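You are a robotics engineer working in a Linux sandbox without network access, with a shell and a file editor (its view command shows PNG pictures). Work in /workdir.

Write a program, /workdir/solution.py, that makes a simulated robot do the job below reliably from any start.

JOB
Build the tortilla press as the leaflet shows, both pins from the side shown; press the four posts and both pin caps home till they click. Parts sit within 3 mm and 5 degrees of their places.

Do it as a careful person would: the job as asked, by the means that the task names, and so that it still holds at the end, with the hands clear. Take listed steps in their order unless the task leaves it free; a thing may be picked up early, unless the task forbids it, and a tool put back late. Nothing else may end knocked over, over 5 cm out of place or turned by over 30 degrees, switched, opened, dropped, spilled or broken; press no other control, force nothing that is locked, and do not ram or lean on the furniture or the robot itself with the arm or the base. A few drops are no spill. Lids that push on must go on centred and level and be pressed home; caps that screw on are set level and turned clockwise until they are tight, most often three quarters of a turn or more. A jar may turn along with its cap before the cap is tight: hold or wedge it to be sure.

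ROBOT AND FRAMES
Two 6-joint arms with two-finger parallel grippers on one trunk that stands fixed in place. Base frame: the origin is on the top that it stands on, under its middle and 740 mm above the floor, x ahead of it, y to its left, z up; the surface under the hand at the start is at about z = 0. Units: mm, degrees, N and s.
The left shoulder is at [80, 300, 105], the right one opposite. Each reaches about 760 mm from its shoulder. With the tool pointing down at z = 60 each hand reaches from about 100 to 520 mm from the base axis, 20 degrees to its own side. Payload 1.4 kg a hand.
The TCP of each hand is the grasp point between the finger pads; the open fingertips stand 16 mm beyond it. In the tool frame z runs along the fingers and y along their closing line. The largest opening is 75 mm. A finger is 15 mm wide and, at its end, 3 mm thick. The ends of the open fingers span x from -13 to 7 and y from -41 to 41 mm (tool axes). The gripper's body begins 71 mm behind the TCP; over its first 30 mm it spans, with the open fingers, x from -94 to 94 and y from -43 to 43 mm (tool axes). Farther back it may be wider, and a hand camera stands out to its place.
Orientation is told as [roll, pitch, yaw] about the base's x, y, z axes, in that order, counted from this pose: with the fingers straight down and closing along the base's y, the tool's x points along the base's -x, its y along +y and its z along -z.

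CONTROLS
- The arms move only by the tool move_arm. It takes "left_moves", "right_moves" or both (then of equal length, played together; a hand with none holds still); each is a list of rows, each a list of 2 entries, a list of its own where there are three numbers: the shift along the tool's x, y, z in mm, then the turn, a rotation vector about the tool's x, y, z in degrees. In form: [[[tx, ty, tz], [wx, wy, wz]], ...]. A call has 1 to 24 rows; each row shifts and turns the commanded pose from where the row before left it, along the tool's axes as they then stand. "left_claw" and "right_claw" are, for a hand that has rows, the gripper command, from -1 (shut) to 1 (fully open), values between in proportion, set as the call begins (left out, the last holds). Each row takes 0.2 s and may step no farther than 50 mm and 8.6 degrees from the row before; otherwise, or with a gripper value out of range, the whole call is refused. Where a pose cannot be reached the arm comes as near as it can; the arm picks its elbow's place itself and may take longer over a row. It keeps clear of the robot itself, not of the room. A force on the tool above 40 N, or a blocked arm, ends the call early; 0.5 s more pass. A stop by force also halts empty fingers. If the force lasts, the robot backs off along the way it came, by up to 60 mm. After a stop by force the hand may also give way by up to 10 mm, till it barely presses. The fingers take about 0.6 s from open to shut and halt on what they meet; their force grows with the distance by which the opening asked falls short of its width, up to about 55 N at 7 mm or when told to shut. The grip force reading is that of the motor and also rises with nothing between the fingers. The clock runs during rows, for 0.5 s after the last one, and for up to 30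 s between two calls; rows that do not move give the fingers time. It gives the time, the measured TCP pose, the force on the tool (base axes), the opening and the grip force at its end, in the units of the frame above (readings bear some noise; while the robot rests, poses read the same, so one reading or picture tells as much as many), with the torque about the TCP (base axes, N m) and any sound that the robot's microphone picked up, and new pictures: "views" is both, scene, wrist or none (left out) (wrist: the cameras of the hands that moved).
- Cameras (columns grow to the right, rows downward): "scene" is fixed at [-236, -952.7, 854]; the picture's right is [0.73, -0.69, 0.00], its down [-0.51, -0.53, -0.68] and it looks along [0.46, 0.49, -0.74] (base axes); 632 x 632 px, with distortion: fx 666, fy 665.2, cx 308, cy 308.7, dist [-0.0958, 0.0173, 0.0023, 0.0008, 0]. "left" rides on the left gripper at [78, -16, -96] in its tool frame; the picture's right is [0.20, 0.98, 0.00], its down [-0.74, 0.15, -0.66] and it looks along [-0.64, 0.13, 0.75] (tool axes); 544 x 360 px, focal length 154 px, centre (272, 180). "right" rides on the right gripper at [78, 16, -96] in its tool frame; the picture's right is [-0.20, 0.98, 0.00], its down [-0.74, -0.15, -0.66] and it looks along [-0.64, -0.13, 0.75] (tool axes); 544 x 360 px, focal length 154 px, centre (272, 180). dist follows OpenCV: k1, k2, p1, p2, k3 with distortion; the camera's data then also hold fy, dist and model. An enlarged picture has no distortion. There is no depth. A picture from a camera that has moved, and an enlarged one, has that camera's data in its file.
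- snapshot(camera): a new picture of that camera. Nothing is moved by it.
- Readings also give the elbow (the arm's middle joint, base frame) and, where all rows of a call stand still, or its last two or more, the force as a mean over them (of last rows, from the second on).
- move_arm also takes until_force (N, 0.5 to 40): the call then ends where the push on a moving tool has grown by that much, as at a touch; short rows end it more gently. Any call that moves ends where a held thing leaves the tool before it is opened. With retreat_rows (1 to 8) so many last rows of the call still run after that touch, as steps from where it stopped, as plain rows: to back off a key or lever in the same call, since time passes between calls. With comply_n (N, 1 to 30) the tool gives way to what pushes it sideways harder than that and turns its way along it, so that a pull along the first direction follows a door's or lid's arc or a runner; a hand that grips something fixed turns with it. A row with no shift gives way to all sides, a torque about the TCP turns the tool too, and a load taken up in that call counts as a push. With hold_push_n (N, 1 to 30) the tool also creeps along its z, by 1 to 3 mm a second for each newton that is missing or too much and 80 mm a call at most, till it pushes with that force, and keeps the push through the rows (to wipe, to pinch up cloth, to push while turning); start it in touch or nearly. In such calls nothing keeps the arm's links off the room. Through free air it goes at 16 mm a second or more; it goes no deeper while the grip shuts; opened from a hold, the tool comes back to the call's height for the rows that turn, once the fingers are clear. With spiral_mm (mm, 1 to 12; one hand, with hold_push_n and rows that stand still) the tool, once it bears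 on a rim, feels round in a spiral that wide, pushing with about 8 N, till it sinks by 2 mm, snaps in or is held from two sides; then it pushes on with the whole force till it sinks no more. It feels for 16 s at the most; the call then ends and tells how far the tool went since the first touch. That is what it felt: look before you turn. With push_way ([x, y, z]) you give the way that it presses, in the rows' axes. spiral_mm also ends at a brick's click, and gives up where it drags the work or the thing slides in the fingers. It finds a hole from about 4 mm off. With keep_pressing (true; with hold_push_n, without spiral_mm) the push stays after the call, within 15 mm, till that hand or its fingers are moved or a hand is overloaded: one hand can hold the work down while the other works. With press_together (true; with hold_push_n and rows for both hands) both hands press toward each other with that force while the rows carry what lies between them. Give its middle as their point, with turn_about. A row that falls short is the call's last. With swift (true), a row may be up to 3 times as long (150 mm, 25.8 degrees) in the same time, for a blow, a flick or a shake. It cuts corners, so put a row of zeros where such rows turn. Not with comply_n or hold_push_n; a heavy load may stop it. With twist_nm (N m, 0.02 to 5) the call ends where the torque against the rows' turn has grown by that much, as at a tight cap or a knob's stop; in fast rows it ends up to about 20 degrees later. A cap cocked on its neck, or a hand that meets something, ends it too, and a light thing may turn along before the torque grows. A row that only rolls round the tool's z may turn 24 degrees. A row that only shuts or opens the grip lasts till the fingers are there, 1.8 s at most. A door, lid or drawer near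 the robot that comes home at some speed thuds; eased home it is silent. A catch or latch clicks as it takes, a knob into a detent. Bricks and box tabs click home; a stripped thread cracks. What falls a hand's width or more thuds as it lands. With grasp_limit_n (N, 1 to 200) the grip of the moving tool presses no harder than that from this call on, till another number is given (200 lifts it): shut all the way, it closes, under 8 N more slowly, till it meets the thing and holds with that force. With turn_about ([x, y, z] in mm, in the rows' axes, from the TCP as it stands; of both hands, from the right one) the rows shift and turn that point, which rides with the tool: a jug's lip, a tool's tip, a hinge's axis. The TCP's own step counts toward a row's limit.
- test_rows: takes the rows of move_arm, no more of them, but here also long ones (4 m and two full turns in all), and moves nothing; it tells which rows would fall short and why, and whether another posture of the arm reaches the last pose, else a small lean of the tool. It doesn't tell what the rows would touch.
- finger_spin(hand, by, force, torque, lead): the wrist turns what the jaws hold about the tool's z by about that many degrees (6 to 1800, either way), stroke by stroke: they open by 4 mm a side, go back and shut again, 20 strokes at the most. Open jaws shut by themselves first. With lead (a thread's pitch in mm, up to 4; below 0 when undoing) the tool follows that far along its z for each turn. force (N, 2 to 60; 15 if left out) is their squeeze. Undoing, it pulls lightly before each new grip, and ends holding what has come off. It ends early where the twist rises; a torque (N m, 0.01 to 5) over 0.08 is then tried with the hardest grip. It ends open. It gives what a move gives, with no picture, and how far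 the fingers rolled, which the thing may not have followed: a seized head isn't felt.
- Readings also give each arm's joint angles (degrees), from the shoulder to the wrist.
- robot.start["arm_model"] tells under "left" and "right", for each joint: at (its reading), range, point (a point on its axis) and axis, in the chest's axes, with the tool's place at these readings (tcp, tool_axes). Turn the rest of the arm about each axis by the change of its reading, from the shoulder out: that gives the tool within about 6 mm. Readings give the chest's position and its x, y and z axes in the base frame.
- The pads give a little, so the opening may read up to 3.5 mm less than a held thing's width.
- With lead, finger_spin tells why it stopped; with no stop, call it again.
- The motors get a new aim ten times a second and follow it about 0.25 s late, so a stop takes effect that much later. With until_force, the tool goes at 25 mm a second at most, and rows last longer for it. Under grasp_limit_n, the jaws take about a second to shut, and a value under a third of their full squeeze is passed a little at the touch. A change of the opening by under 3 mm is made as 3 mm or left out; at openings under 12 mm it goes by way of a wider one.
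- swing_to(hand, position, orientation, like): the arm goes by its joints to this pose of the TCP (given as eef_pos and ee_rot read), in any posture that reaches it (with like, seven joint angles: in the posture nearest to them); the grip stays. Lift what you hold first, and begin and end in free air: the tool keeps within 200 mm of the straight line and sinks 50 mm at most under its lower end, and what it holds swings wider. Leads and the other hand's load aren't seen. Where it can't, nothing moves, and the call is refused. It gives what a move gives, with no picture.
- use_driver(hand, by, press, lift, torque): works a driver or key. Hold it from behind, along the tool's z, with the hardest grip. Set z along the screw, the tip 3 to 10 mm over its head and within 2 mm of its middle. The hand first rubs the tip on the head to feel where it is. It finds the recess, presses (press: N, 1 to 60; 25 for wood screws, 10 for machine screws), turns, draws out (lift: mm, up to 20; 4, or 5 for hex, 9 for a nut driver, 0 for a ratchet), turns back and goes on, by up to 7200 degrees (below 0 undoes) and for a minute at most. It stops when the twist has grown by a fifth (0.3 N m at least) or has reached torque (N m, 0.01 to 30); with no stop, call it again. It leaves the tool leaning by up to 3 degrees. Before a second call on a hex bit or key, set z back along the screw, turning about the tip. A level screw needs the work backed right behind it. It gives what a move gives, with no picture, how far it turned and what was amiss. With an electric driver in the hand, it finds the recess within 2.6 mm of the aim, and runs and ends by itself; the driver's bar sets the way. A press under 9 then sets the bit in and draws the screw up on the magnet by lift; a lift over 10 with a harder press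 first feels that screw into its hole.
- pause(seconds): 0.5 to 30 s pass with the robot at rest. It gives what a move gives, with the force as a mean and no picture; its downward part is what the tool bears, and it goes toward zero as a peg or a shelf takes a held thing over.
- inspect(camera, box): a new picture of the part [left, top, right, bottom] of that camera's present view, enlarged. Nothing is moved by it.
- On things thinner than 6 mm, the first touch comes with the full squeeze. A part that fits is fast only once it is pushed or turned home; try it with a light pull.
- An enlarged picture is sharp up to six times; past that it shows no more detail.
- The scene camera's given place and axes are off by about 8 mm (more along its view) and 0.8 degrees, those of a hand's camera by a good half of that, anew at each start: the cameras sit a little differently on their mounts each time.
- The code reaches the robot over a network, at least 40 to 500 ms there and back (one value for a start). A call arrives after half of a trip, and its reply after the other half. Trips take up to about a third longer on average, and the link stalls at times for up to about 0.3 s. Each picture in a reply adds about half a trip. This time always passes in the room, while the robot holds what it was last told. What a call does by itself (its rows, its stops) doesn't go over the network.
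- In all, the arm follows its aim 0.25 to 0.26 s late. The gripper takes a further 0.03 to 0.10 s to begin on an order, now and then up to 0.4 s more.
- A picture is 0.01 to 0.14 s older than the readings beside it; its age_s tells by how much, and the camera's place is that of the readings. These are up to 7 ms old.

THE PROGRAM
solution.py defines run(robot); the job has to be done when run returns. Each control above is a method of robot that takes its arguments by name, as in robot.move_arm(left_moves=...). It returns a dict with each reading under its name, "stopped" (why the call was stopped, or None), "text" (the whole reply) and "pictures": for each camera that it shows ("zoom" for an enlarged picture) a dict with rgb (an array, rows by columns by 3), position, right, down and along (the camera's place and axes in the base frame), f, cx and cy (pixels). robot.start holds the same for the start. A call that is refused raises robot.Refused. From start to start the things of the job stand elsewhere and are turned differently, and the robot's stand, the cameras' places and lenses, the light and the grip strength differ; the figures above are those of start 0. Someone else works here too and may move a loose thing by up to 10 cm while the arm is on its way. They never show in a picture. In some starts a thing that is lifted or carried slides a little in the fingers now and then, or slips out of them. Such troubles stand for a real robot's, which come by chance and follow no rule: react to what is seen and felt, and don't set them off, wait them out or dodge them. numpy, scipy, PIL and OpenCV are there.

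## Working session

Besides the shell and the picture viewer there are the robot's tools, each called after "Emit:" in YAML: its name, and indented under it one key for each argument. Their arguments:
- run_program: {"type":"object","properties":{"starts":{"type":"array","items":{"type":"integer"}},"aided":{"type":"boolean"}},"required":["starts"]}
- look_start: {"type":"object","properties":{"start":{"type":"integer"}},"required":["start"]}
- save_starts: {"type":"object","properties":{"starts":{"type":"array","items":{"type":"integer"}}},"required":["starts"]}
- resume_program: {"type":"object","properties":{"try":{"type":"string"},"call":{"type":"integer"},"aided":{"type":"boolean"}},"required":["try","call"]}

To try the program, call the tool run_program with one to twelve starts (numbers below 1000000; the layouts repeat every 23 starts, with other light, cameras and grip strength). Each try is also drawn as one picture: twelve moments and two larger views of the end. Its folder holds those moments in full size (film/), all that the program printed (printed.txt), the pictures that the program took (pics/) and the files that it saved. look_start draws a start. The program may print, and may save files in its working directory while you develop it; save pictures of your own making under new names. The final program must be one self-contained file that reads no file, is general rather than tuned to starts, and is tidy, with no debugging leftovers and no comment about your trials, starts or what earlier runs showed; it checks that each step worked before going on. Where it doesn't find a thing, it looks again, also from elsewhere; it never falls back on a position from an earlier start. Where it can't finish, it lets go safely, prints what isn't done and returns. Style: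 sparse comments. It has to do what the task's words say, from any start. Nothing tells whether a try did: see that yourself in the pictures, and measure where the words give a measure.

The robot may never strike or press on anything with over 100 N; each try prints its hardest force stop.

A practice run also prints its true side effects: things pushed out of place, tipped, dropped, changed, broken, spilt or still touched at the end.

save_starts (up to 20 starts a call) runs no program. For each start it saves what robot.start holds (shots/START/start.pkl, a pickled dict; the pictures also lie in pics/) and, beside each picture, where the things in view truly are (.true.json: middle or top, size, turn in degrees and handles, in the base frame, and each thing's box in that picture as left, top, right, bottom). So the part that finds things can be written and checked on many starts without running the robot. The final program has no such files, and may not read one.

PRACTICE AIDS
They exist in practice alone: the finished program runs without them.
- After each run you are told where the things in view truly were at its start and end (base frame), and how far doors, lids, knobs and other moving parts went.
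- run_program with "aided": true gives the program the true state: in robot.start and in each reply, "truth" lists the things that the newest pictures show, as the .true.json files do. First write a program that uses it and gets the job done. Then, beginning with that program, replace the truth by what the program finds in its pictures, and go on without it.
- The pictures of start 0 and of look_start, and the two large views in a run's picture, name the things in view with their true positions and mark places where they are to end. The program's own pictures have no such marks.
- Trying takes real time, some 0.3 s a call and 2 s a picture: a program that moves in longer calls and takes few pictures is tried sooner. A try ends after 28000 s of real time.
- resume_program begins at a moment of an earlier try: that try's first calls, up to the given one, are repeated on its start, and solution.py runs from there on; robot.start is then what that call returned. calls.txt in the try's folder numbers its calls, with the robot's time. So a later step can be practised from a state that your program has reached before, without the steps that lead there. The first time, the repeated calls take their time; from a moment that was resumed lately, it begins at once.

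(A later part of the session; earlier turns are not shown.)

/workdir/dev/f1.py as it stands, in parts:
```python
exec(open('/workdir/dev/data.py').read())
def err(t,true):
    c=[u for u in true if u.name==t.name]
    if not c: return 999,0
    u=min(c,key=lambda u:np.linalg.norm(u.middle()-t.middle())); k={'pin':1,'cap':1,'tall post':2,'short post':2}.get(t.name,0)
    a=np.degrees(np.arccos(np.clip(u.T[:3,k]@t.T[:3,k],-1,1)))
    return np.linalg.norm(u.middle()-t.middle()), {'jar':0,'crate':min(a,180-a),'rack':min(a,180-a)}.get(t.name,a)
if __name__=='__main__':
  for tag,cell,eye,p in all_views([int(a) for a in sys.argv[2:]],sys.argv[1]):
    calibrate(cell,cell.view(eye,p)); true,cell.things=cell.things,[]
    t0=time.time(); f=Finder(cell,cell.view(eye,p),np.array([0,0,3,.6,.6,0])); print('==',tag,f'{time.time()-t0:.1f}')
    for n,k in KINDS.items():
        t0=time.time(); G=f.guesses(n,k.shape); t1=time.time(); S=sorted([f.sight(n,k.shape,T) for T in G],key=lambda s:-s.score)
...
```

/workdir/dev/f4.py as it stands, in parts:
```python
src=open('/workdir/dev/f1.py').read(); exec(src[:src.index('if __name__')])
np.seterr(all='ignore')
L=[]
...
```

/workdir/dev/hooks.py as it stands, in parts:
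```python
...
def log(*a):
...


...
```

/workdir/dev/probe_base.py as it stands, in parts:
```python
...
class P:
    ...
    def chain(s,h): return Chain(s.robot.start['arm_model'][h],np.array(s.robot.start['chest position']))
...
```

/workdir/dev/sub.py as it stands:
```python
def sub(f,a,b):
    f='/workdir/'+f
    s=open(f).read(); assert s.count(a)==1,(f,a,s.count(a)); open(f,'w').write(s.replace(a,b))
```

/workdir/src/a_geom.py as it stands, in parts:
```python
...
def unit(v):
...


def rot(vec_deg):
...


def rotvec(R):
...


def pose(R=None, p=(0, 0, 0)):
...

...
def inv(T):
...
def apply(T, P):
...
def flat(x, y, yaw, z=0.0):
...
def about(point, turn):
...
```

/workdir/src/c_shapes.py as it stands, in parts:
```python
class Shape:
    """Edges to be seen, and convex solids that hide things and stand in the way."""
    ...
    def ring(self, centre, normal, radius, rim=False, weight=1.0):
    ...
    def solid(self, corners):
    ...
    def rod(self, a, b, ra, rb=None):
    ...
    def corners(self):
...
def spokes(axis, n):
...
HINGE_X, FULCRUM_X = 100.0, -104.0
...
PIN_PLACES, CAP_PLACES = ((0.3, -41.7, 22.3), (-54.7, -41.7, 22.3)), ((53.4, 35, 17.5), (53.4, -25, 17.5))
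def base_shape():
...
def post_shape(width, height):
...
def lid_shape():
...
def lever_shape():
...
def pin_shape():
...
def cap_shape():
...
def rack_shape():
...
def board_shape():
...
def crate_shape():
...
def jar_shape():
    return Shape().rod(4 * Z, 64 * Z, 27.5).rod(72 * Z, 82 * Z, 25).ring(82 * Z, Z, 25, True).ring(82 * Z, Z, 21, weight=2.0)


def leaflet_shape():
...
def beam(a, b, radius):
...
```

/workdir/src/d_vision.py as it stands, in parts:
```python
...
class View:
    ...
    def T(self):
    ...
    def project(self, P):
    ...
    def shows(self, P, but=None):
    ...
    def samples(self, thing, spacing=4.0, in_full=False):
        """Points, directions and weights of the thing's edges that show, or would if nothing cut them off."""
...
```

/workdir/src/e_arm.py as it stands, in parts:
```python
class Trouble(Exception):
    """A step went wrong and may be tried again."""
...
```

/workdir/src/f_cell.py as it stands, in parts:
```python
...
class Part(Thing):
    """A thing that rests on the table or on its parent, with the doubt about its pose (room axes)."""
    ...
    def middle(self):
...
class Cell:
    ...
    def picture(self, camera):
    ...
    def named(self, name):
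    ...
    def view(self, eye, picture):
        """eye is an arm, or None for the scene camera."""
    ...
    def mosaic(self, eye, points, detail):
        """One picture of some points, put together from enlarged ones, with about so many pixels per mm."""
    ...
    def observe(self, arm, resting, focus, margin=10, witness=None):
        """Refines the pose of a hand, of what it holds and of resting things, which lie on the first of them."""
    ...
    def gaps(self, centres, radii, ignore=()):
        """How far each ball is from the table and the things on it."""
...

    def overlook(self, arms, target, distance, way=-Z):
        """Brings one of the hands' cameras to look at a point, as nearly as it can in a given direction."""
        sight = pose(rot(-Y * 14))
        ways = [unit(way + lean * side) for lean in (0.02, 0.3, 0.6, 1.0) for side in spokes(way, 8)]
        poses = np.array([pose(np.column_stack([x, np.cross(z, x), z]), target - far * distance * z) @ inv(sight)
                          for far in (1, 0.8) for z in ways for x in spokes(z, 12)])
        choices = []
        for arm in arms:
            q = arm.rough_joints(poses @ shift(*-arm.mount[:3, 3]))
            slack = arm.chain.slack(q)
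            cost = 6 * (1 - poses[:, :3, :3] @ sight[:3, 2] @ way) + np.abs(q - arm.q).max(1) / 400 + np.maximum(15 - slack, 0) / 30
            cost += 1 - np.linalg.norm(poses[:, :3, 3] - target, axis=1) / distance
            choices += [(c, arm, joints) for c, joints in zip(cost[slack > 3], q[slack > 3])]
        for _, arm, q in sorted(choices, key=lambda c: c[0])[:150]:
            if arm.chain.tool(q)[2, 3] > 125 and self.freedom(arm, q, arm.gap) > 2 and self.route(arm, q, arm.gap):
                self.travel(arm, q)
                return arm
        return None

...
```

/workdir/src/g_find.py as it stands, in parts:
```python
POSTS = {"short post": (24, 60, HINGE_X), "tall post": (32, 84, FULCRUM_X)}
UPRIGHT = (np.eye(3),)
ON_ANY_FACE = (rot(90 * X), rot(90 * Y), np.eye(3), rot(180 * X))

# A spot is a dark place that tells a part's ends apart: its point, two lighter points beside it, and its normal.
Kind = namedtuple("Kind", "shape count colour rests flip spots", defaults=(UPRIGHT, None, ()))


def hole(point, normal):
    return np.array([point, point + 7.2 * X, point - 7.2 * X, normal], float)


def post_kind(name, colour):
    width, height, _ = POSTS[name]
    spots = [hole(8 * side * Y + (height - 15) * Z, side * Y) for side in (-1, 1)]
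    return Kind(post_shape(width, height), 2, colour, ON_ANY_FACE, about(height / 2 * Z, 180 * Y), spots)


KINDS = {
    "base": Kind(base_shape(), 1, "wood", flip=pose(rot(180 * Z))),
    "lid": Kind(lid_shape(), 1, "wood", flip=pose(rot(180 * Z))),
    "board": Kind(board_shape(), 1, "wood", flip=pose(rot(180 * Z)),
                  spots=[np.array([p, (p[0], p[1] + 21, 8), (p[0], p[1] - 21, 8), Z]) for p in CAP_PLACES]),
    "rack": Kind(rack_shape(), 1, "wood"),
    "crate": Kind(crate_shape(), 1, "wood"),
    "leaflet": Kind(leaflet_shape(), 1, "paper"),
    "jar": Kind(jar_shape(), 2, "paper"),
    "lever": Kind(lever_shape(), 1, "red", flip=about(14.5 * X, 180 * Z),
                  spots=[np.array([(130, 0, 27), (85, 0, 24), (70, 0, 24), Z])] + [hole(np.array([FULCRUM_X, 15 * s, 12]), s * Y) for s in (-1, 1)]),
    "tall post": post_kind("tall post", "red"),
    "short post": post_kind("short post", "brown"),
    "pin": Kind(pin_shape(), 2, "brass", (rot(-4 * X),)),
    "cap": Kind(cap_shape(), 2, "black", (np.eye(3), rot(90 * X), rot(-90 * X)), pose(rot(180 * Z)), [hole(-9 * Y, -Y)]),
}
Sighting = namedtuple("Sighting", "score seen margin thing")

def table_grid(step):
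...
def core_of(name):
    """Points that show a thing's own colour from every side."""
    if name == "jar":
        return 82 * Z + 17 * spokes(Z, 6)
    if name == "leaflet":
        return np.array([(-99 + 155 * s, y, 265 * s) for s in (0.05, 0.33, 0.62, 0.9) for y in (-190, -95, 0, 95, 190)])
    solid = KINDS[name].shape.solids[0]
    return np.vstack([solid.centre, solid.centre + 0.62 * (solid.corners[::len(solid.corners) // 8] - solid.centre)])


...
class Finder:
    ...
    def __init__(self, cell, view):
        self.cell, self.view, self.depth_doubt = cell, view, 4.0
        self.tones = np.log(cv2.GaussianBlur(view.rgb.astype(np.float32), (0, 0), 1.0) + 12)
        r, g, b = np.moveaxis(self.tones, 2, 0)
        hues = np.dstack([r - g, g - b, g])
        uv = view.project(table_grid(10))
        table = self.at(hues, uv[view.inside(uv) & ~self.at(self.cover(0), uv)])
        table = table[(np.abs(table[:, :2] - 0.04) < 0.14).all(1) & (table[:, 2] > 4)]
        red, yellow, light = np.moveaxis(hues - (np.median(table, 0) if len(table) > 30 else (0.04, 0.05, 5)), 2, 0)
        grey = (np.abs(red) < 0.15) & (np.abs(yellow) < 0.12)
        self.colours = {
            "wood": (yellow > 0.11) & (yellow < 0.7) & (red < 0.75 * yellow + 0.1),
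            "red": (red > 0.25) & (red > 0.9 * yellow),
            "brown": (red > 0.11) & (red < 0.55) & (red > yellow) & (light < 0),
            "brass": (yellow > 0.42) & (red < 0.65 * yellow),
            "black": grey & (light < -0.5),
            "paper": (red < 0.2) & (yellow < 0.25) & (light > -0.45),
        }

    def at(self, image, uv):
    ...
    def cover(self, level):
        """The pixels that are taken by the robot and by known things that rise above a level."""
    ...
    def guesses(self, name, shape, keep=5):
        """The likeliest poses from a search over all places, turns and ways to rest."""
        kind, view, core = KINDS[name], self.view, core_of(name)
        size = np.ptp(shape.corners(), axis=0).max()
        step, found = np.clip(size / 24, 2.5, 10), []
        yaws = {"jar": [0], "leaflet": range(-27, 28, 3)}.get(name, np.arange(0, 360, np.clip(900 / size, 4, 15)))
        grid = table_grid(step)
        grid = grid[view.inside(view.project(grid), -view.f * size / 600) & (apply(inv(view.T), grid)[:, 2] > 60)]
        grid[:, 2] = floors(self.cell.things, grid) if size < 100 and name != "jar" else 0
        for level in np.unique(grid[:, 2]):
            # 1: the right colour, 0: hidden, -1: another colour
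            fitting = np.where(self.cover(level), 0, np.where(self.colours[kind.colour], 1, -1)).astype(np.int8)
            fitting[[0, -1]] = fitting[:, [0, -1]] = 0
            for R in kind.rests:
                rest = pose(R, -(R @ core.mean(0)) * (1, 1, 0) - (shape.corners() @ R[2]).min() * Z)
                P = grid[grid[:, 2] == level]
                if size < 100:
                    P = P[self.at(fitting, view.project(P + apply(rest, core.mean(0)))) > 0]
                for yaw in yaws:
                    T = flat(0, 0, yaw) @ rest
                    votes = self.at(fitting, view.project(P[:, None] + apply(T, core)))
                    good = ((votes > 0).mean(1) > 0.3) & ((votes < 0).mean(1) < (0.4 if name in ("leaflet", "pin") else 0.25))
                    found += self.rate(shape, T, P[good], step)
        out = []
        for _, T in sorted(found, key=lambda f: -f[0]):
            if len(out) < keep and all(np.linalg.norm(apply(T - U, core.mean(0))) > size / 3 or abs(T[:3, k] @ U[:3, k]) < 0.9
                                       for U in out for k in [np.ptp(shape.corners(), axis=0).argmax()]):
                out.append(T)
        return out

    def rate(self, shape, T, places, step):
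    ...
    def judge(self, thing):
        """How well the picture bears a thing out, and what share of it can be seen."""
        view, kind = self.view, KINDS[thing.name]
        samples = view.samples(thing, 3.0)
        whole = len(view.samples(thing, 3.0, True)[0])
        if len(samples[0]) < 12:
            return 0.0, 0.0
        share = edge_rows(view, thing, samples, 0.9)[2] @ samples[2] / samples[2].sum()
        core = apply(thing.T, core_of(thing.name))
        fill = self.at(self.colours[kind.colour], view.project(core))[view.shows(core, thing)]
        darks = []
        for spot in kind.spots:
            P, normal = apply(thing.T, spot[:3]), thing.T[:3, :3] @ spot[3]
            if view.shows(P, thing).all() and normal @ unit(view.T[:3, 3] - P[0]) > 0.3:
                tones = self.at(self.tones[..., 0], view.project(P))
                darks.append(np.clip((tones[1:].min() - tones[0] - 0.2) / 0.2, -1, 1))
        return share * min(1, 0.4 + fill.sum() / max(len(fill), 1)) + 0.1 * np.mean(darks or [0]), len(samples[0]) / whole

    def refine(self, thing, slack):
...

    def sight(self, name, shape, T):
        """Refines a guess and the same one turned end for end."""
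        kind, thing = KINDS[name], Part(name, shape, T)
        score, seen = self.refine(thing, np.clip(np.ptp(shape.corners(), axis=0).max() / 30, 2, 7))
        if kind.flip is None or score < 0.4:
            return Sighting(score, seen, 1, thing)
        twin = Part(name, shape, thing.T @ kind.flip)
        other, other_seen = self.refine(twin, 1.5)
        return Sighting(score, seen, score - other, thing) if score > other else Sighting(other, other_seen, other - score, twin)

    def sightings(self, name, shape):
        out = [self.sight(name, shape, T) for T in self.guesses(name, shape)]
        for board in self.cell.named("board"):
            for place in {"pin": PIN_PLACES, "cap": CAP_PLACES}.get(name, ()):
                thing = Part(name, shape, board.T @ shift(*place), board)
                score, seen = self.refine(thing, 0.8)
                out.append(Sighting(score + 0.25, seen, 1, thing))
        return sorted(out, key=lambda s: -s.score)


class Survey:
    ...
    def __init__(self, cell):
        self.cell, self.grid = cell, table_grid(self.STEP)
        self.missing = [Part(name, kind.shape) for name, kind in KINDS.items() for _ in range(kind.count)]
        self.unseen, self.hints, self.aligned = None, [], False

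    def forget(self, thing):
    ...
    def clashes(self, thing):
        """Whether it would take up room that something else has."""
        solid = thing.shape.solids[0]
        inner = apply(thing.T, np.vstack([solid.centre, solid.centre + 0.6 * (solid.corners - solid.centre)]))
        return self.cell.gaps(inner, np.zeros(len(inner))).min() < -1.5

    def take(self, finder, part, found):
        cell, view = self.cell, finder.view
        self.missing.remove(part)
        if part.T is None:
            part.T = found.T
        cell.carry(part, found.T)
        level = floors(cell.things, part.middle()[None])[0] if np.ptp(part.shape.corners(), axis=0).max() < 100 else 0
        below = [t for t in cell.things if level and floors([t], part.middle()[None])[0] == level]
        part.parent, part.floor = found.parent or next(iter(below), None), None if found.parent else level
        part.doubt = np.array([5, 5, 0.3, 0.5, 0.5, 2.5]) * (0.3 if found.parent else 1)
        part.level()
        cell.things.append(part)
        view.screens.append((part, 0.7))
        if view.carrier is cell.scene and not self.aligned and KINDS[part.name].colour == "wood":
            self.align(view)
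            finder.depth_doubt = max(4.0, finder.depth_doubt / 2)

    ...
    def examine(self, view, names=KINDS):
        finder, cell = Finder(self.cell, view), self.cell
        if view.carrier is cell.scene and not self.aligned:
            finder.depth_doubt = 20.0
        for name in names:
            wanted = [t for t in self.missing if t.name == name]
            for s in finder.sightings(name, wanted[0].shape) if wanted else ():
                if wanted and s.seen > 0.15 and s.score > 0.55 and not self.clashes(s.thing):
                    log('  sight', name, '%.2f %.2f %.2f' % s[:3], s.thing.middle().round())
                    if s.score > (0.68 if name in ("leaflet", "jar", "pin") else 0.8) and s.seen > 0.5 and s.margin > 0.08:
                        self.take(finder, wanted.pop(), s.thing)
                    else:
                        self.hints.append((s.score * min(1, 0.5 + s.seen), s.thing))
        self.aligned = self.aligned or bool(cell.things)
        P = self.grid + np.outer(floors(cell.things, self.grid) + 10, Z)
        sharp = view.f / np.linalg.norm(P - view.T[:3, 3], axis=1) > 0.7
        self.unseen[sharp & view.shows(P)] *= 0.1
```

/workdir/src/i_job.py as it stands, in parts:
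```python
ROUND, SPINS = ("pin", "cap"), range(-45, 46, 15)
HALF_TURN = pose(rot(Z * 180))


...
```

View /workdir/dev/o.jpg

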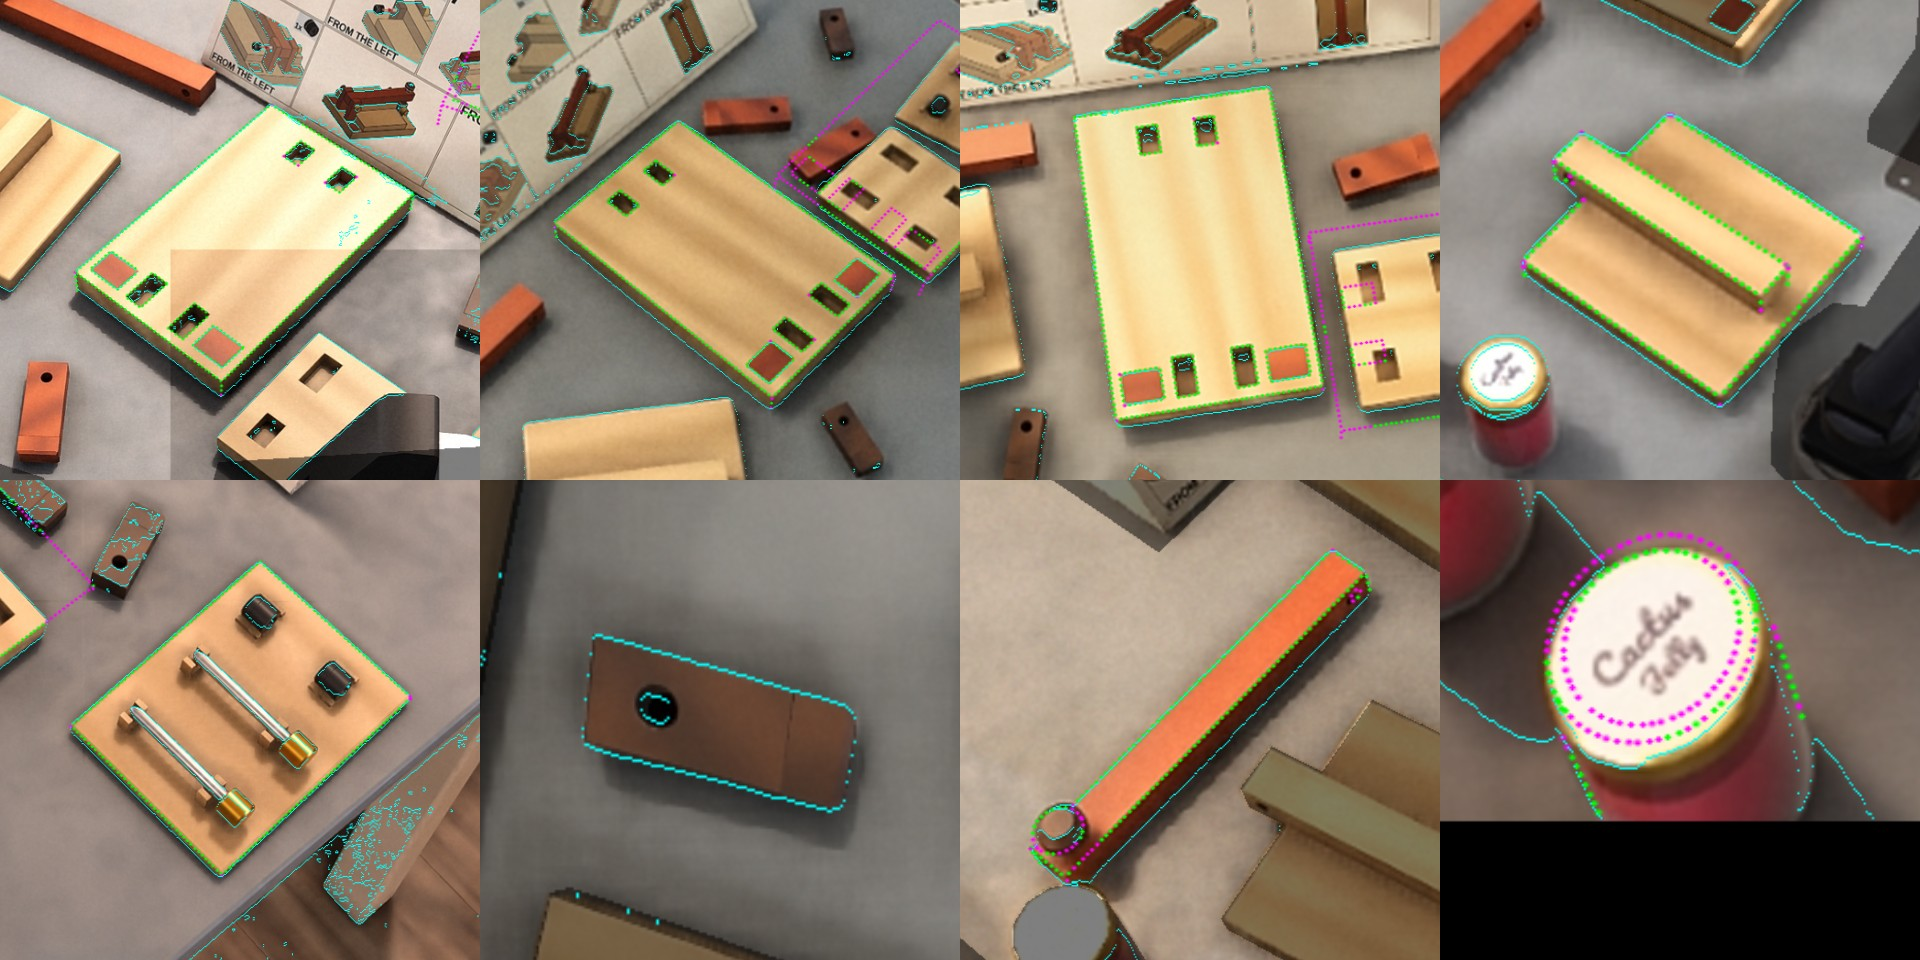

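```bash
cd /workdir; python3 - <<'E'
exec(open('/workdir/dev/sub.py').read())
sub('src/c_shapes.py','''Shape().rod(4 * Z, 64 * Z, 27.5).rod(72 * Z, 82 * Z, 25).ring(82 * Z, Z, 25, True).ring(82 * Z, Z, 21, weight=2.0)''',
 '''Shape().rod(8 * Z, 64 * Z, 27).rod(72 * Z, 81 * Z, 26).ring(81 * Z, Z, 25.5, True).ring(72 * Z, Z, 26).ring(6 * Z, Z, 26.5)''')
s=open('/workdir/src/g_find.py').read()
a=s.index("# A spot is"); b=s.index("Sighting = ")
s=s[:a]+'''# A spot is a dark place that tells a part's ends apart: its point, two lighter points beside it, and its normal.
Kind = namedtuple("Kind", "shape count colour fill enough rests flip spots", defaults=(0.75, 0.78, UPRIGHT, None, ()))


def holes(x, y, z):
    return [np.array([(x, side * y, z), (x + 7.2, side * y, z), (x - 7.2, side * y, z), side * Y]) for side in (-1, 1)]


def post_kind(name, colour):
    width, height, _ = POSTS[name]
    return Kind(post_shape(width, height), 2, colour, rests=ON_ANY_FACE, flip=about(height / 2 * Z, 180 * Y), spots=holes(0, 8, height - 15))


KINDS = {
    "base": Kind(base_shape(), 1, "wood", flip=HALF_TURN),
    "lid": Kind(lid_shape(), 1, "wood", flip=HALF_TURN),
    "board": Kind(board_shape(), 1, "wood", flip=HALF_TURN,
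                  spots=[np.array([(x, y, z), (x, y + 21, 8), (x, y - 21, 8), Z]) for x, y, z in CAP_PLACES]),
    "rack": Kind(rack_shape(), 1, "wood"),
    "crate": Kind(crate_shape(), 1, "wood"),
    "leaflet": Kind(leaflet_shape(), 1, "paper", 0.5, 0.62),
    "lever": Kind(lever_shape(), 1, "red", enough=0.74, flip=about(14.5 * X, 180 * Z),
                  spots=[np.array([(130, 0, 27), (85, 0, 24), (70, 0, 24), Z])] + holes(FULCRUM_X, 15, 12)),
    "tall post": post_kind("tall post", "red"),
    "jar": Kind(jar_shape(), 2, "red", 0.3, 0.5),
    "short post": post_kind("short post", "brown"),
    "pin": Kind(pin_shape(), 2, "brass", 0.5, 0.66, (rot(-4 * X),)),
    "cap": Kind(cap_shape(), 2, "black", rests=(np.eye(3), rot(90 * X), rot(-90 * X)), flip=HALF_TURN, spots=holes(0, 9, 0)[:1]),
}
'''+s[b:]
s=s.replace("UPRIGHT = (np.eye(3),)","HALF_TURN = pose(rot(180 * Z))\nUPRIGHT = (np.eye(3),)")
s=s.replace("return 82 * Z + 17 * spokes(Z, 6)","return 18 * Z + 18 * spokes(Z, 10)")
s=s.replace('''                    good = ((votes > 0).mean(1) > 0.3) & ((votes < 0).mean(1) < (0.4 if name in ("leaflet", "pin") else 0.25))
                    found += self.rate(shape, T, P[good], step)
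''','''                    places = P[((votes > 0).mean(1) > 0.29) & ((votes < 0).mean(1) <= 1 - kind.fill)]
                    if size < 100:
                        places = places[(self.at(fitting, view.project(places[:, None] + halo @ flat(0, 0, yaw)[:3, :3].T)) > 0).mean(1) < 0.4]
                    found += self.rate(shape, T, places, step)
''')
s=s.replace('''                P = grid[grid[:, 2] == level]
''','''                halo = spokes(Z, 12) * (np.ptp(apply(rest, shape.corners()), axis=0) * 0.7 + 14)
                P = grid[grid[:, 2] == level]
''')
s=s.replace("share * min(1, 0.4 + fill.sum() / max(len(fill), 1))","share * min(1, 0.3 + fill.sum() / max(len(fill), 1) / kind.fill)")
s=s.replace('''        out = [self.sight(name, shape, T) for T in self.guesses(name, shape)]
        for board in self.cell.named("board"):
            for place in {"pin": PIN_PLACES, "cap": CAP_PLACES}.get(name, ()):
''','''        places, boards = {"pin": PIN_PLACES, "cap": CAP_PLACES}.get(name, ()), self.cell.named("board")
        out = [self.sight(name, shape, T) for T in self.guesses(name, shape)] if boards or not places else []
        for board in boards:
            for place in places:
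''')
s=s.replace('''        return self.cell.gaps(inner, np.zeros(len(inner))).min() < -1.5''','''        inner[:, 2] += max(0, -thing.corners()[:, 2].min())
        return self.cell.gaps(inner, np.zeros(len(inner))).min() < -1.5''')
s=s.replace('''s.score > 0.55 and not''','''s.score > KINDS[name].enough - 0.15 and not''').replace('''s.score > (0.68 if name in ("leaflet", "jar", "pin") else 0.8) and''','''s.score > KINDS[name].enough and''')
open('/workdir/src/g_find.py','w').write(s)
sub('src/i_job.py','HALF_TURN = pose(rot(Z * 180))\n','')
sub('dev/f1.py',"    a=np.degrees(","    if t.name=='leaflet': return abs(apply(inv(u.T)@t.T,(-99,0,0))[0]+99),abs(rotvec(u.T[:3,:3].T@t.T[:3,:3])[2])\n    a=np.degrees(")
E
cat > dev/f4.sh <<'E'
cd /workdir; (python3 dev/f4.py none 0 1 2 3 4 5 6 7 8 9 10 11 12 13 14 > /tmp/a.txt 2>&1 & python3 dev/f4.py '022*' 15 16 17 18 19 20 21 22 > /tmp/b.txt 2>&1; wait); cat /tmp/a.txt /tmp/b.txt | sed "s/'//g; s/BAD \[\] //; s/MISS \[\] //; s/, / /g"
E
sh dev/f4.sh
```

```text
0 30s off [1. 5.] n 14 BAD [(leaflet 11 0) (jar 14 0)] MISS [(jar 0.9)] hints 2
1 20s off [0. 5.] n 15 BAD [(jar 9 0)] hints 0
2 19s off [10.  5.] n 15 MISS [(jar 1.0)] hints 1
3 27s off [ -4. -17.] n 12 BAD [(jar 17 0)] MISS [(cap 1.0) (cap 1.0)] hints 5
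4 26s off [-14.   7.] n 9 BAD [(lid 14 1) (jar 19 0)] MISS [(lever 0.8) (short post 0.6) (short post 0.7) (leaflet 0.7)] hints 6
5 20s off [ 2. -8.] n 6 BAD [(jar 15 0) (jar 13 0)] MISS [(lever 0.8) (pin 0.8) (pin 1.0) (cap 1.0) (cap 1.0) (board 0.8)] hints 4
6 24s off [ 1. -2.] n 15 hints 4
7 25s off [ 9. -0.] n 13 BAD [(jar 17 0)] MISS [(lever 0.9)] hints 3
8 21s off [ 1. -6.] n 10 BAD [(jar 10 0)] MISS [(lever 0.7) (cap 1.0) (cap 1.0)] hints 3
9 27s off [1. 4.] n 15 BAD [(tall post 38 90) (jar 19 0)] hints 3
10 23s off [  3. -15.] n 7 BAD [(jar 11 0)] MISS [(lever 0.7) (pin 0.8) (pin 0.9) (cap 1.0) (cap 1.0) (board 0.7)] hints 5
11 24s off [-1. -3.] n 14 BAD [(jar 10 0)] hints 0
12 28s off [ 7. 23.] n 10 BAD [(jar 16 0) (jar 21 0)] MISS [(cap 1.0)] hints 5
13 24s off [10. -0.] n 9 BAD [(jar 12 0)] MISS [(pin 0.7) (cap 1.0) (board 0.6) (leaflet 0.7)] hints 5
14 25s off [  2. -12.] n 11 BAD [(short post 0 60)] hints 3
15 19s off [-2. -5.] n 14 hints 0
16 28s off [ 4. -1.] n 14 MISS [(cap 1.0) (jar 1.0)] hints 3
17 25s off [-10.   3.] n 8 BAD [(jar 12 0)] MISS [(pin 0.7) (cap 1.0)] hints 10
18 24s off [ 4. -8.] n 14 BAD [(jar 10 0) (jar 9 0)] MISS [(lever 1.0) (tall post 0.6)] hints 2
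19 22s off [14.  6.] n 15 BAD [(jar 10 0)] hints 2
20 23s off [-5. -5.] n 12 MISS [(lever 0.7)] hints 1
21 30s off [-3. 12.] n 13 BAD [(crate 999 0) (jar 10 0) (jar 9 0)] MISS [(lever 0.6) (short post 1.0)] hints 4
22 32s off [ 4. 11.] n 14 BAD [(jar 10 0) (jar 11 0)] MISS [(lid 0.6) (tall post 0.9)] hints 0
28v0 17s off [1. 4.] n 9 BAD [(jar 14 0)] MISS [(cap 0.8) (rack 0.7) (jar 0.6)] hints 5
28v1 7s off [-0.  1.] n 2 hints 6
28v2 15s off [0. 0.] n 8 MISS [(short post 1.0)] hints 6
28v3 9s off [0. 0.] n 7 hints 3
28v4 7s off [ 0. -1.] n 3 BAD [(lever 31 180)] MISS [(lever 0.8)] hints 0
28v5 5s off [-1.  1.] n 2 MISS [(short post 0.6)] hints 3
35v0 32s off [ 8. -1.] n 15 BAD [(jar 15 0) (jar 13 0)] hints 1
35v1 7s off [ 0. -0.] n 4 hints 3
35v2 9s off [-0.  0.] n 3 MISS [(pin 0.6)] hints 11
35v3 9s off [0. 0.] n 7 MISS [(short post 1.0)] hints 4
35v4 6s off [ 0. -0.] n 1 hints 3
```

```bash
cd /workdir; python3 dev/f5.py 28v4:lever 14:short_post 35v3:short_post 28v2:short_post 35v0:jar 28v0:jar 18:lever 3:cap 2>&1 | grep -v Warn
```

```text
28v4:lever [(33, 179), (192, 135), (145, 179), (88, 0), (169, 74)] ['0.77 0.90 0.10 e31/179', '0.63 0.38 0.04 e88/0', '0.55 0.65 0.12 e144/179']
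14:short_post [(1, 3), (633, 90), (597, 90), (610, 120), (1, 59)] ['1.02 0.55 0.49 e0/59', '0.98 1.00 0.35 e0/0', '0.41 1.00 0.03 e633/89']
35v3:short_post [(216, 90), (201, 68), (208, 90), (1, 8), (197, 90)] ['1.04 1.00 0.42 e0/0', '0.53 0.95 0.03 e214/90', '0.48 1.00 0.03 e197/90']
28v2:short_post [(244, 144), (185, 54), (379, 137), (246, 16), (418, 137)] ['0.68 0.40 0.03 e418/44', '0.51 0.95 0.11 e185/52', '0.50 1.00 0.00 e246/36']
35v0:jar [(10, 0), (12, 0), (538, 0), (450, 0), (873, 0)] ['0.89 1.00 1.00 e11/0', '0.71 1.00 1.00 e9/0', '0.26 1.00 1.00 e451/0']
28v0:jar [(11, 0), (826, 0), (516, 0), (438, 0), (401, 0)] ['0.84 1.00 1.00 e13/0', '0.62 0.38 1.00 e825/0', '0.55 0.24 1.00 e515/0']
18:lever [(577, 74), (405, 78), (270, 118), (337, 1), (11, 169)] ['0.75 1.00 0.23 e0/0', '0.62 0.24 0.16 e274/119', '0.58 0.46 0.21 e581/75']
3:cap [(800, 124), (794, 124), (803, 161), (154, 25), (807, 90)] ['0.97 0.24 0.97 e154/23', '0.75 0.89 1.00 e0/0', '0.59 0.89 1.00 e0/0']
```

View /workdir/dev/o.jpg

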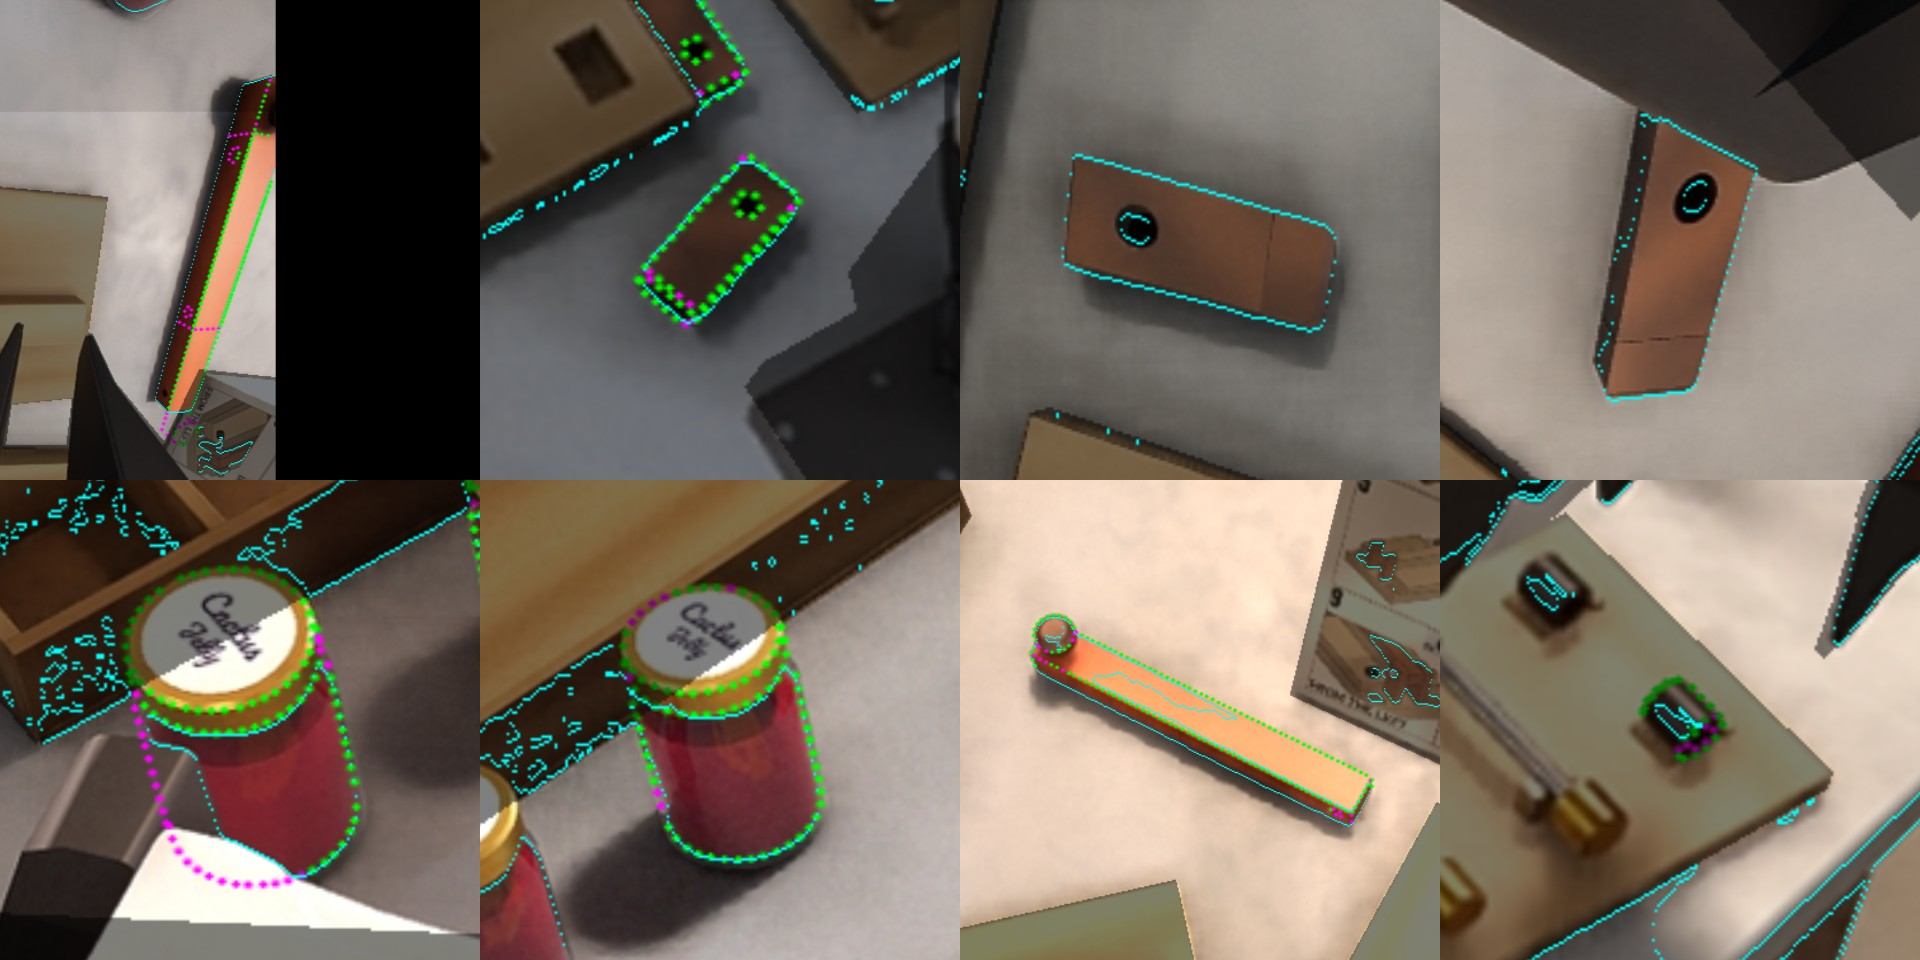

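```bash
cd /workdir; python3 - <<'E'
exec(open('/workdir/dev/sub.py').read())
sub('src/c_shapes.py','''Shape().rod(8 * Z, 64 * Z, 27)''','''Shape().rod(8 * Z, 64 * Z, 27).solid(beam(0 * Z, 8 * Z, 24))''')
s=open('/workdir/src/g_find.py').read()
s=s.replace('Sighting = namedtuple("Sighting", "score seen margin thing")','Sighting = namedtuple("Sighting", "score seen oriented thing")')
s=s.replace('''            "paper": (red''','''            "grey": grey,
            "paper": (red''')
s=s.replace('''            fitting = np.where(self.cover(level), 0, np.where(self.colours[kind.colour], 1, -1)).astype(np.int8)
            fitting[[0, -1]] = fitting[:, [0, -1]] = 0
''','''            cover, own = self.cover(level), self.colours[kind.colour]
            cover[[0, -1]] = cover[:, [0, -1]] = True
            fitting = np.where(cover, 0, np.where(own, 1, -1)).astype(np.int8)
            ground = cover | ~own & (self.colours["grey"] | self.colours["wood"] & (level > 0))
''')
s=s.replace('''places[(self.at(fitting, view.project(places[:, None] + halo @ flat(0, 0, yaw)[:3, :3].T)) > 0).mean(1) < 0.4]''','''places[self.at(ground, view.project(places[:, None] + apply(flat(0, 0, yaw), halo))).mean(1) > 0.6]''')
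s=s.replace("keep=5","keep=7")
s=s.replace('''        """How well the picture bears a thing out, and what share of it can be seen."""''','''        """How well the picture bears a thing out, what share of it can be seen, and how dark its spots are."""''')
s=s.replace("            return 0.0, 0.0\n","            return 0.0, 0.0, 0.0\n")
s=s.replace('''        return share * min(1, 0.3 + fill.sum() / max(len(fill), 1) / kind.fill) + 0.1 * np.mean(darks or [0]), len(samples[0]) / whole
''','''        dark = np.mean(darks or [0])
        return share * min(1, 0.3 + fill.sum() / max(len(fill), 1) / kind.fill) + 0.1 * dark, len(samples[0]) / whole, dark
''')
a=s.index("    def sight(self"); b=s.index("    def sightings(")
s=s[:a]+'''    def sight(self, name, shape, T):
        """Refines a guess and the same one turned end for end."""
        kind, thing = KINDS[name], Part(name, shape, T)
        first = (*self.refine(thing, np.clip(np.ptp(shape.corners(), axis=0).max() / 30, 2, 7)), thing)
        if kind.flip is None or first[0] < 0.4:
            return Sighting(*first[:2], True, thing)
        twin = Part(name, shape, thing.T @ kind.flip)
        worse, (score, seen, dark, thing) = sorted([first, (*self.refine(twin, 1.5), twin)], key=lambda r: r[0])
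        told = not kind.spots or dark > -0.1 and dark - worse[2] > 0.7 and (dark > 0 or name == "cap")
        return Sighting(score, seen, told and score - worse[0] > 0.06, thing)

'''+s[b:]
s=s.replace('''                score, seen = self.refine(thing, 0.8)
                out.append(Sighting(score + 0.25, seen, 1, thing))''','''                score, seen, _ = self.refine(thing, 0.8)
                out.append(Sighting(score + 0.27, seen, True, thing))''')
s=s.replace("and s.margin > 0.08","and s.oriented")
s=s.replace('''        self.unseen[sharp & view.shows(P)] *= 0.1
''','''        self.unseen[sharp & view.shows(P)] *= 0.1

    def look_from(self, arm, target):
        cell = self.cell
        plain = cell.view(arm, cell.picture(arm.side))
        anchors = [t for t in cell.things if KINDS[t.name].colour == "wood" and not t.built]
        shown = [len(plain.samples(t)[0]) for t in anchors]
        if max(shown, default=0) > 25:
            anchor = anchors[int(np.argmax(shown))]
            try:
                cell.observe(arm, [anchor], anchor.corners())
            except Lost:
                self.forget(anchor)
        self.examine(cell.mosaic(arm, target + 185 * spokes(Z, 12), 1.4))
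        if not cell.named("leaflet"):
            self.examine(cell.view(arm, cell.robot.snapshot(camera=arm.side)["pictures"][arm.side]), ["leaflet"])

    def next_target(self, needed):
        """Where to look next, from how far and in which direction; None if there is no need to."""
        cell, names = self.cell, [t.name for t in self.missing]
        urgent = [t for t in self.missing if t.name in needed]
        self.hints = sorted([(w, t) for w, t in self.hints if t.name in names and not self.clashes(t)], key=lambda h: h[0])
        if self.hints and self.hints[-1][0] > 0.6 and self.hints[-1][1].name != "leaflet":
            thing = self.hints[-1][1]
            self.hints = [(w, t) for w, t in self.hints if np.linalg.norm(t.middle() - thing.middle()) > 60]
            if self.spent.get(tuple(thing.middle() // 70), 0) < 2:
                self.spent[tuple(thing.middle() // 70)] = visits = self.spent.get(tuple(thing.middle() // 70), 0) + 1
                side = thing.T[:3, 1] * (1, 1, 0) * (-1) ** visits
                return thing.middle(), 230 if thing.name == "cap" else 330, unit(side * (thing.name in SMALL) - Z)
            return self.next_target(needed)
        places = [t.middle() for t in urgent if t.T is not None] or [t.middle() for t in cell.things if t.name in PARTS] or [(300, 0, 0)]
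        near = np.linalg.norm(self.grid[:, None] - places, axis=2).min(1)
        reach = np.min([np.linalg.norm(self.grid - arm.chain.foot, axis=1) for arm in cell.arms], 0)
        interest = self.unseen * (np.exp(-(near / 170) ** 2) + 0.15 * bool(urgent)) * (reach < 620) * (self.grid[:, 0] > 0)
        interest = cv2.GaussianBlur(interest.reshape(len(np.unique(self.grid[:, 1])), -1), (0, 0), 70 / self.STEP).ravel()
        if not urgent and (interest.max() < 0.25 or not self.missing):
            return None
        return self.grid[interest.argmax()], 340, -Z

    def run(self, needed, views=14):
        cell = self.cell
        self.unseen, self.hints, self.spent = np.ones(len(self.grid)), [], {}
        self.examine(cell.mosaic(None, table_grid(60), 1.5))
        for _ in range(views):
            choice = self.next_target(needed)
            if choice is None:
                break
            target = choice[0]
            arm = cell.overlook(*choice)
            log('survey', [t.name for t in self.missing], target.round(), arm and arm.side)
            if arm:
                self.look_from(arm, target)
            self.unseen[np.linalg.norm(self.grid - target, axis=1) < 90] *= 0.3
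        for thing in self.missing:
            if thing.name in needed:
                raise Trouble(f"a {thing.name} cannot be found")
''')
s=s.replace('''HALF_TURN = pose''','''SMALL = (*POSTS, "pin", "cap")
PARTS = ("base", "lid", "lever", *SMALL)
HALF_TURN = pose''')
s=s.replace('''if size < 100 and name != "jar" else 0''','if name in SMALL else 0').replace('''if np.ptp(part.shape.corners(), axis=0).max() < 100 else 0''','if part.name in SMALL else 0')
s=s.replace("self.unseen, self.hints, self.aligned = None, [], False","self.unseen, self.hints, self.spent, self.aligned = None, [], {}, False")
open('/workdir/src/g_find.py','w').write(s)
sub('src/f_cell.py','def overlook(self, arms, target, distance, way=-Z):','def overlook(self, target, distance, way=-Z, arms=None):')
sub('src/f_cell.py','''        for arm in arms:
            q = arm.rough''','''        for arm in arms or self.arms:
            q = arm.rough''')
E
sed -i 's/%.2f %.2f %.2f/%.2f %.2f %d/' dev/f5.py src/g_find.py
sh dev/f4.sh | cut -c1-150
```

```text
0 31s off [1. 4.] n 15 BAD [(leaflet 11 0)] hints 2
1 21s off [0. 5.] n 15 hints 0
2 21s off [10.  5.] n 14 MISS [(lever 1.0) (jar 1.0)] hints 3
3 28s off [ -4. -17.] n 11 MISS [(lever 1.0) (cap 1.0) (cap 1.0)] hints 6
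4 26s off [-14.   6.] n 9 BAD [(lid 14 1) (jar 20 0)] MISS [(lever 0.8) (short post 0.6) (short post 0.6) (leaflet 0.7)] hints 6
5 24s off [ -0. -10.] n 11 MISS [(lever 0.8)] hints 3
6 25s off [ 1. -2.] n 14 MISS [(lever 1.0)] hints 4
7 26s off [ 9. -0.] n 13 MISS [(lever 0.9)] hints 2
8 22s off [ 1. -6.] n 11 MISS [(lever 0.7) (cap 1.0)] hints 2
9 28s off [1. 4.] n 13 MISS [(lever 1.0)] hints 7
10 23s off [  3. -16.] n 7 MISS [(lever 0.7) (pin 0.8) (pin 0.9) (cap 1.0) (cap 1.0) (board 0.7)] hints 6
11 24s off [-1. -3.] n 14 hints 0
12 27s off [ 7. 20.] n 11 BAD [(crate 12 0) (jar 10 0) (jar 9 0)] hints 5
13 25s off [10. -1.] n 13 MISS [(lever 0.8) (leaflet 0.7)] hints 3
14 24s off [  2. -12.] n 11 BAD [(short post 0 60)] hints 2
15 20s off [-2. -5.] n 13 MISS [(lever 0.6)] hints 1
16 27s off [ 4. -1.] n 15 MISS [(jar 1.0)] hints 2
17 27s off [-10.   3.] n 7 MISS [(lever 0.9) (pin 0.6) (pin 0.7) (cap 1.0)] hints 13
18 26s off [ 4. -8.] n 15 MISS [(lever 1.0)] hints 1
19 23s off [14.  7.] n 15 hints 2
20 25s off [-5. -5.] n 12 MISS [(lever 0.7)] hints 1
21 31s off [-3. 12.] n 13 BAD [(crate 999 0)] MISS [(lever 0.6) (short post 1.0)] hints 6
22 33s off [ 5. 11.] n 13 BAD [(jar 10 0)] MISS [(lever 1.0) (tall post 0.9) (jar 1.0)] hints 3
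28v0 20s off [0. 4.] n 8 MISS [(lever 1.0) (cap 0.8) (rack 0.7) (jar 0.6)] hints 6
28v1 7s off [-0.  1.] n 2 hints 7
28v2 15s off [0. 0.] n 8 MISS [(short post 1.0)] hints 6
28v3 9s off [0. 0.] n 7 hints 4
28v4 8s off [-1. -0.] n 2 MISS [(lever 0.8)] hints 4
28v5 6s off [-1.  1.] n 2 MISS [(short post 0.6)] hints 3
35v0 31s off [ 8. -1.] n 14 MISS [(jar 1.0)] hints 1
35v1 7s off [ 0. -0.] n 4 hints 3
35v2 9s off [-0.  0.] n 3 MISS [(pin 0.6)] hints 16
35v3 9s off [0. 0.] n 8 hints 5
35v4 6s off [ 0. -0.] n 1 hints 3
```

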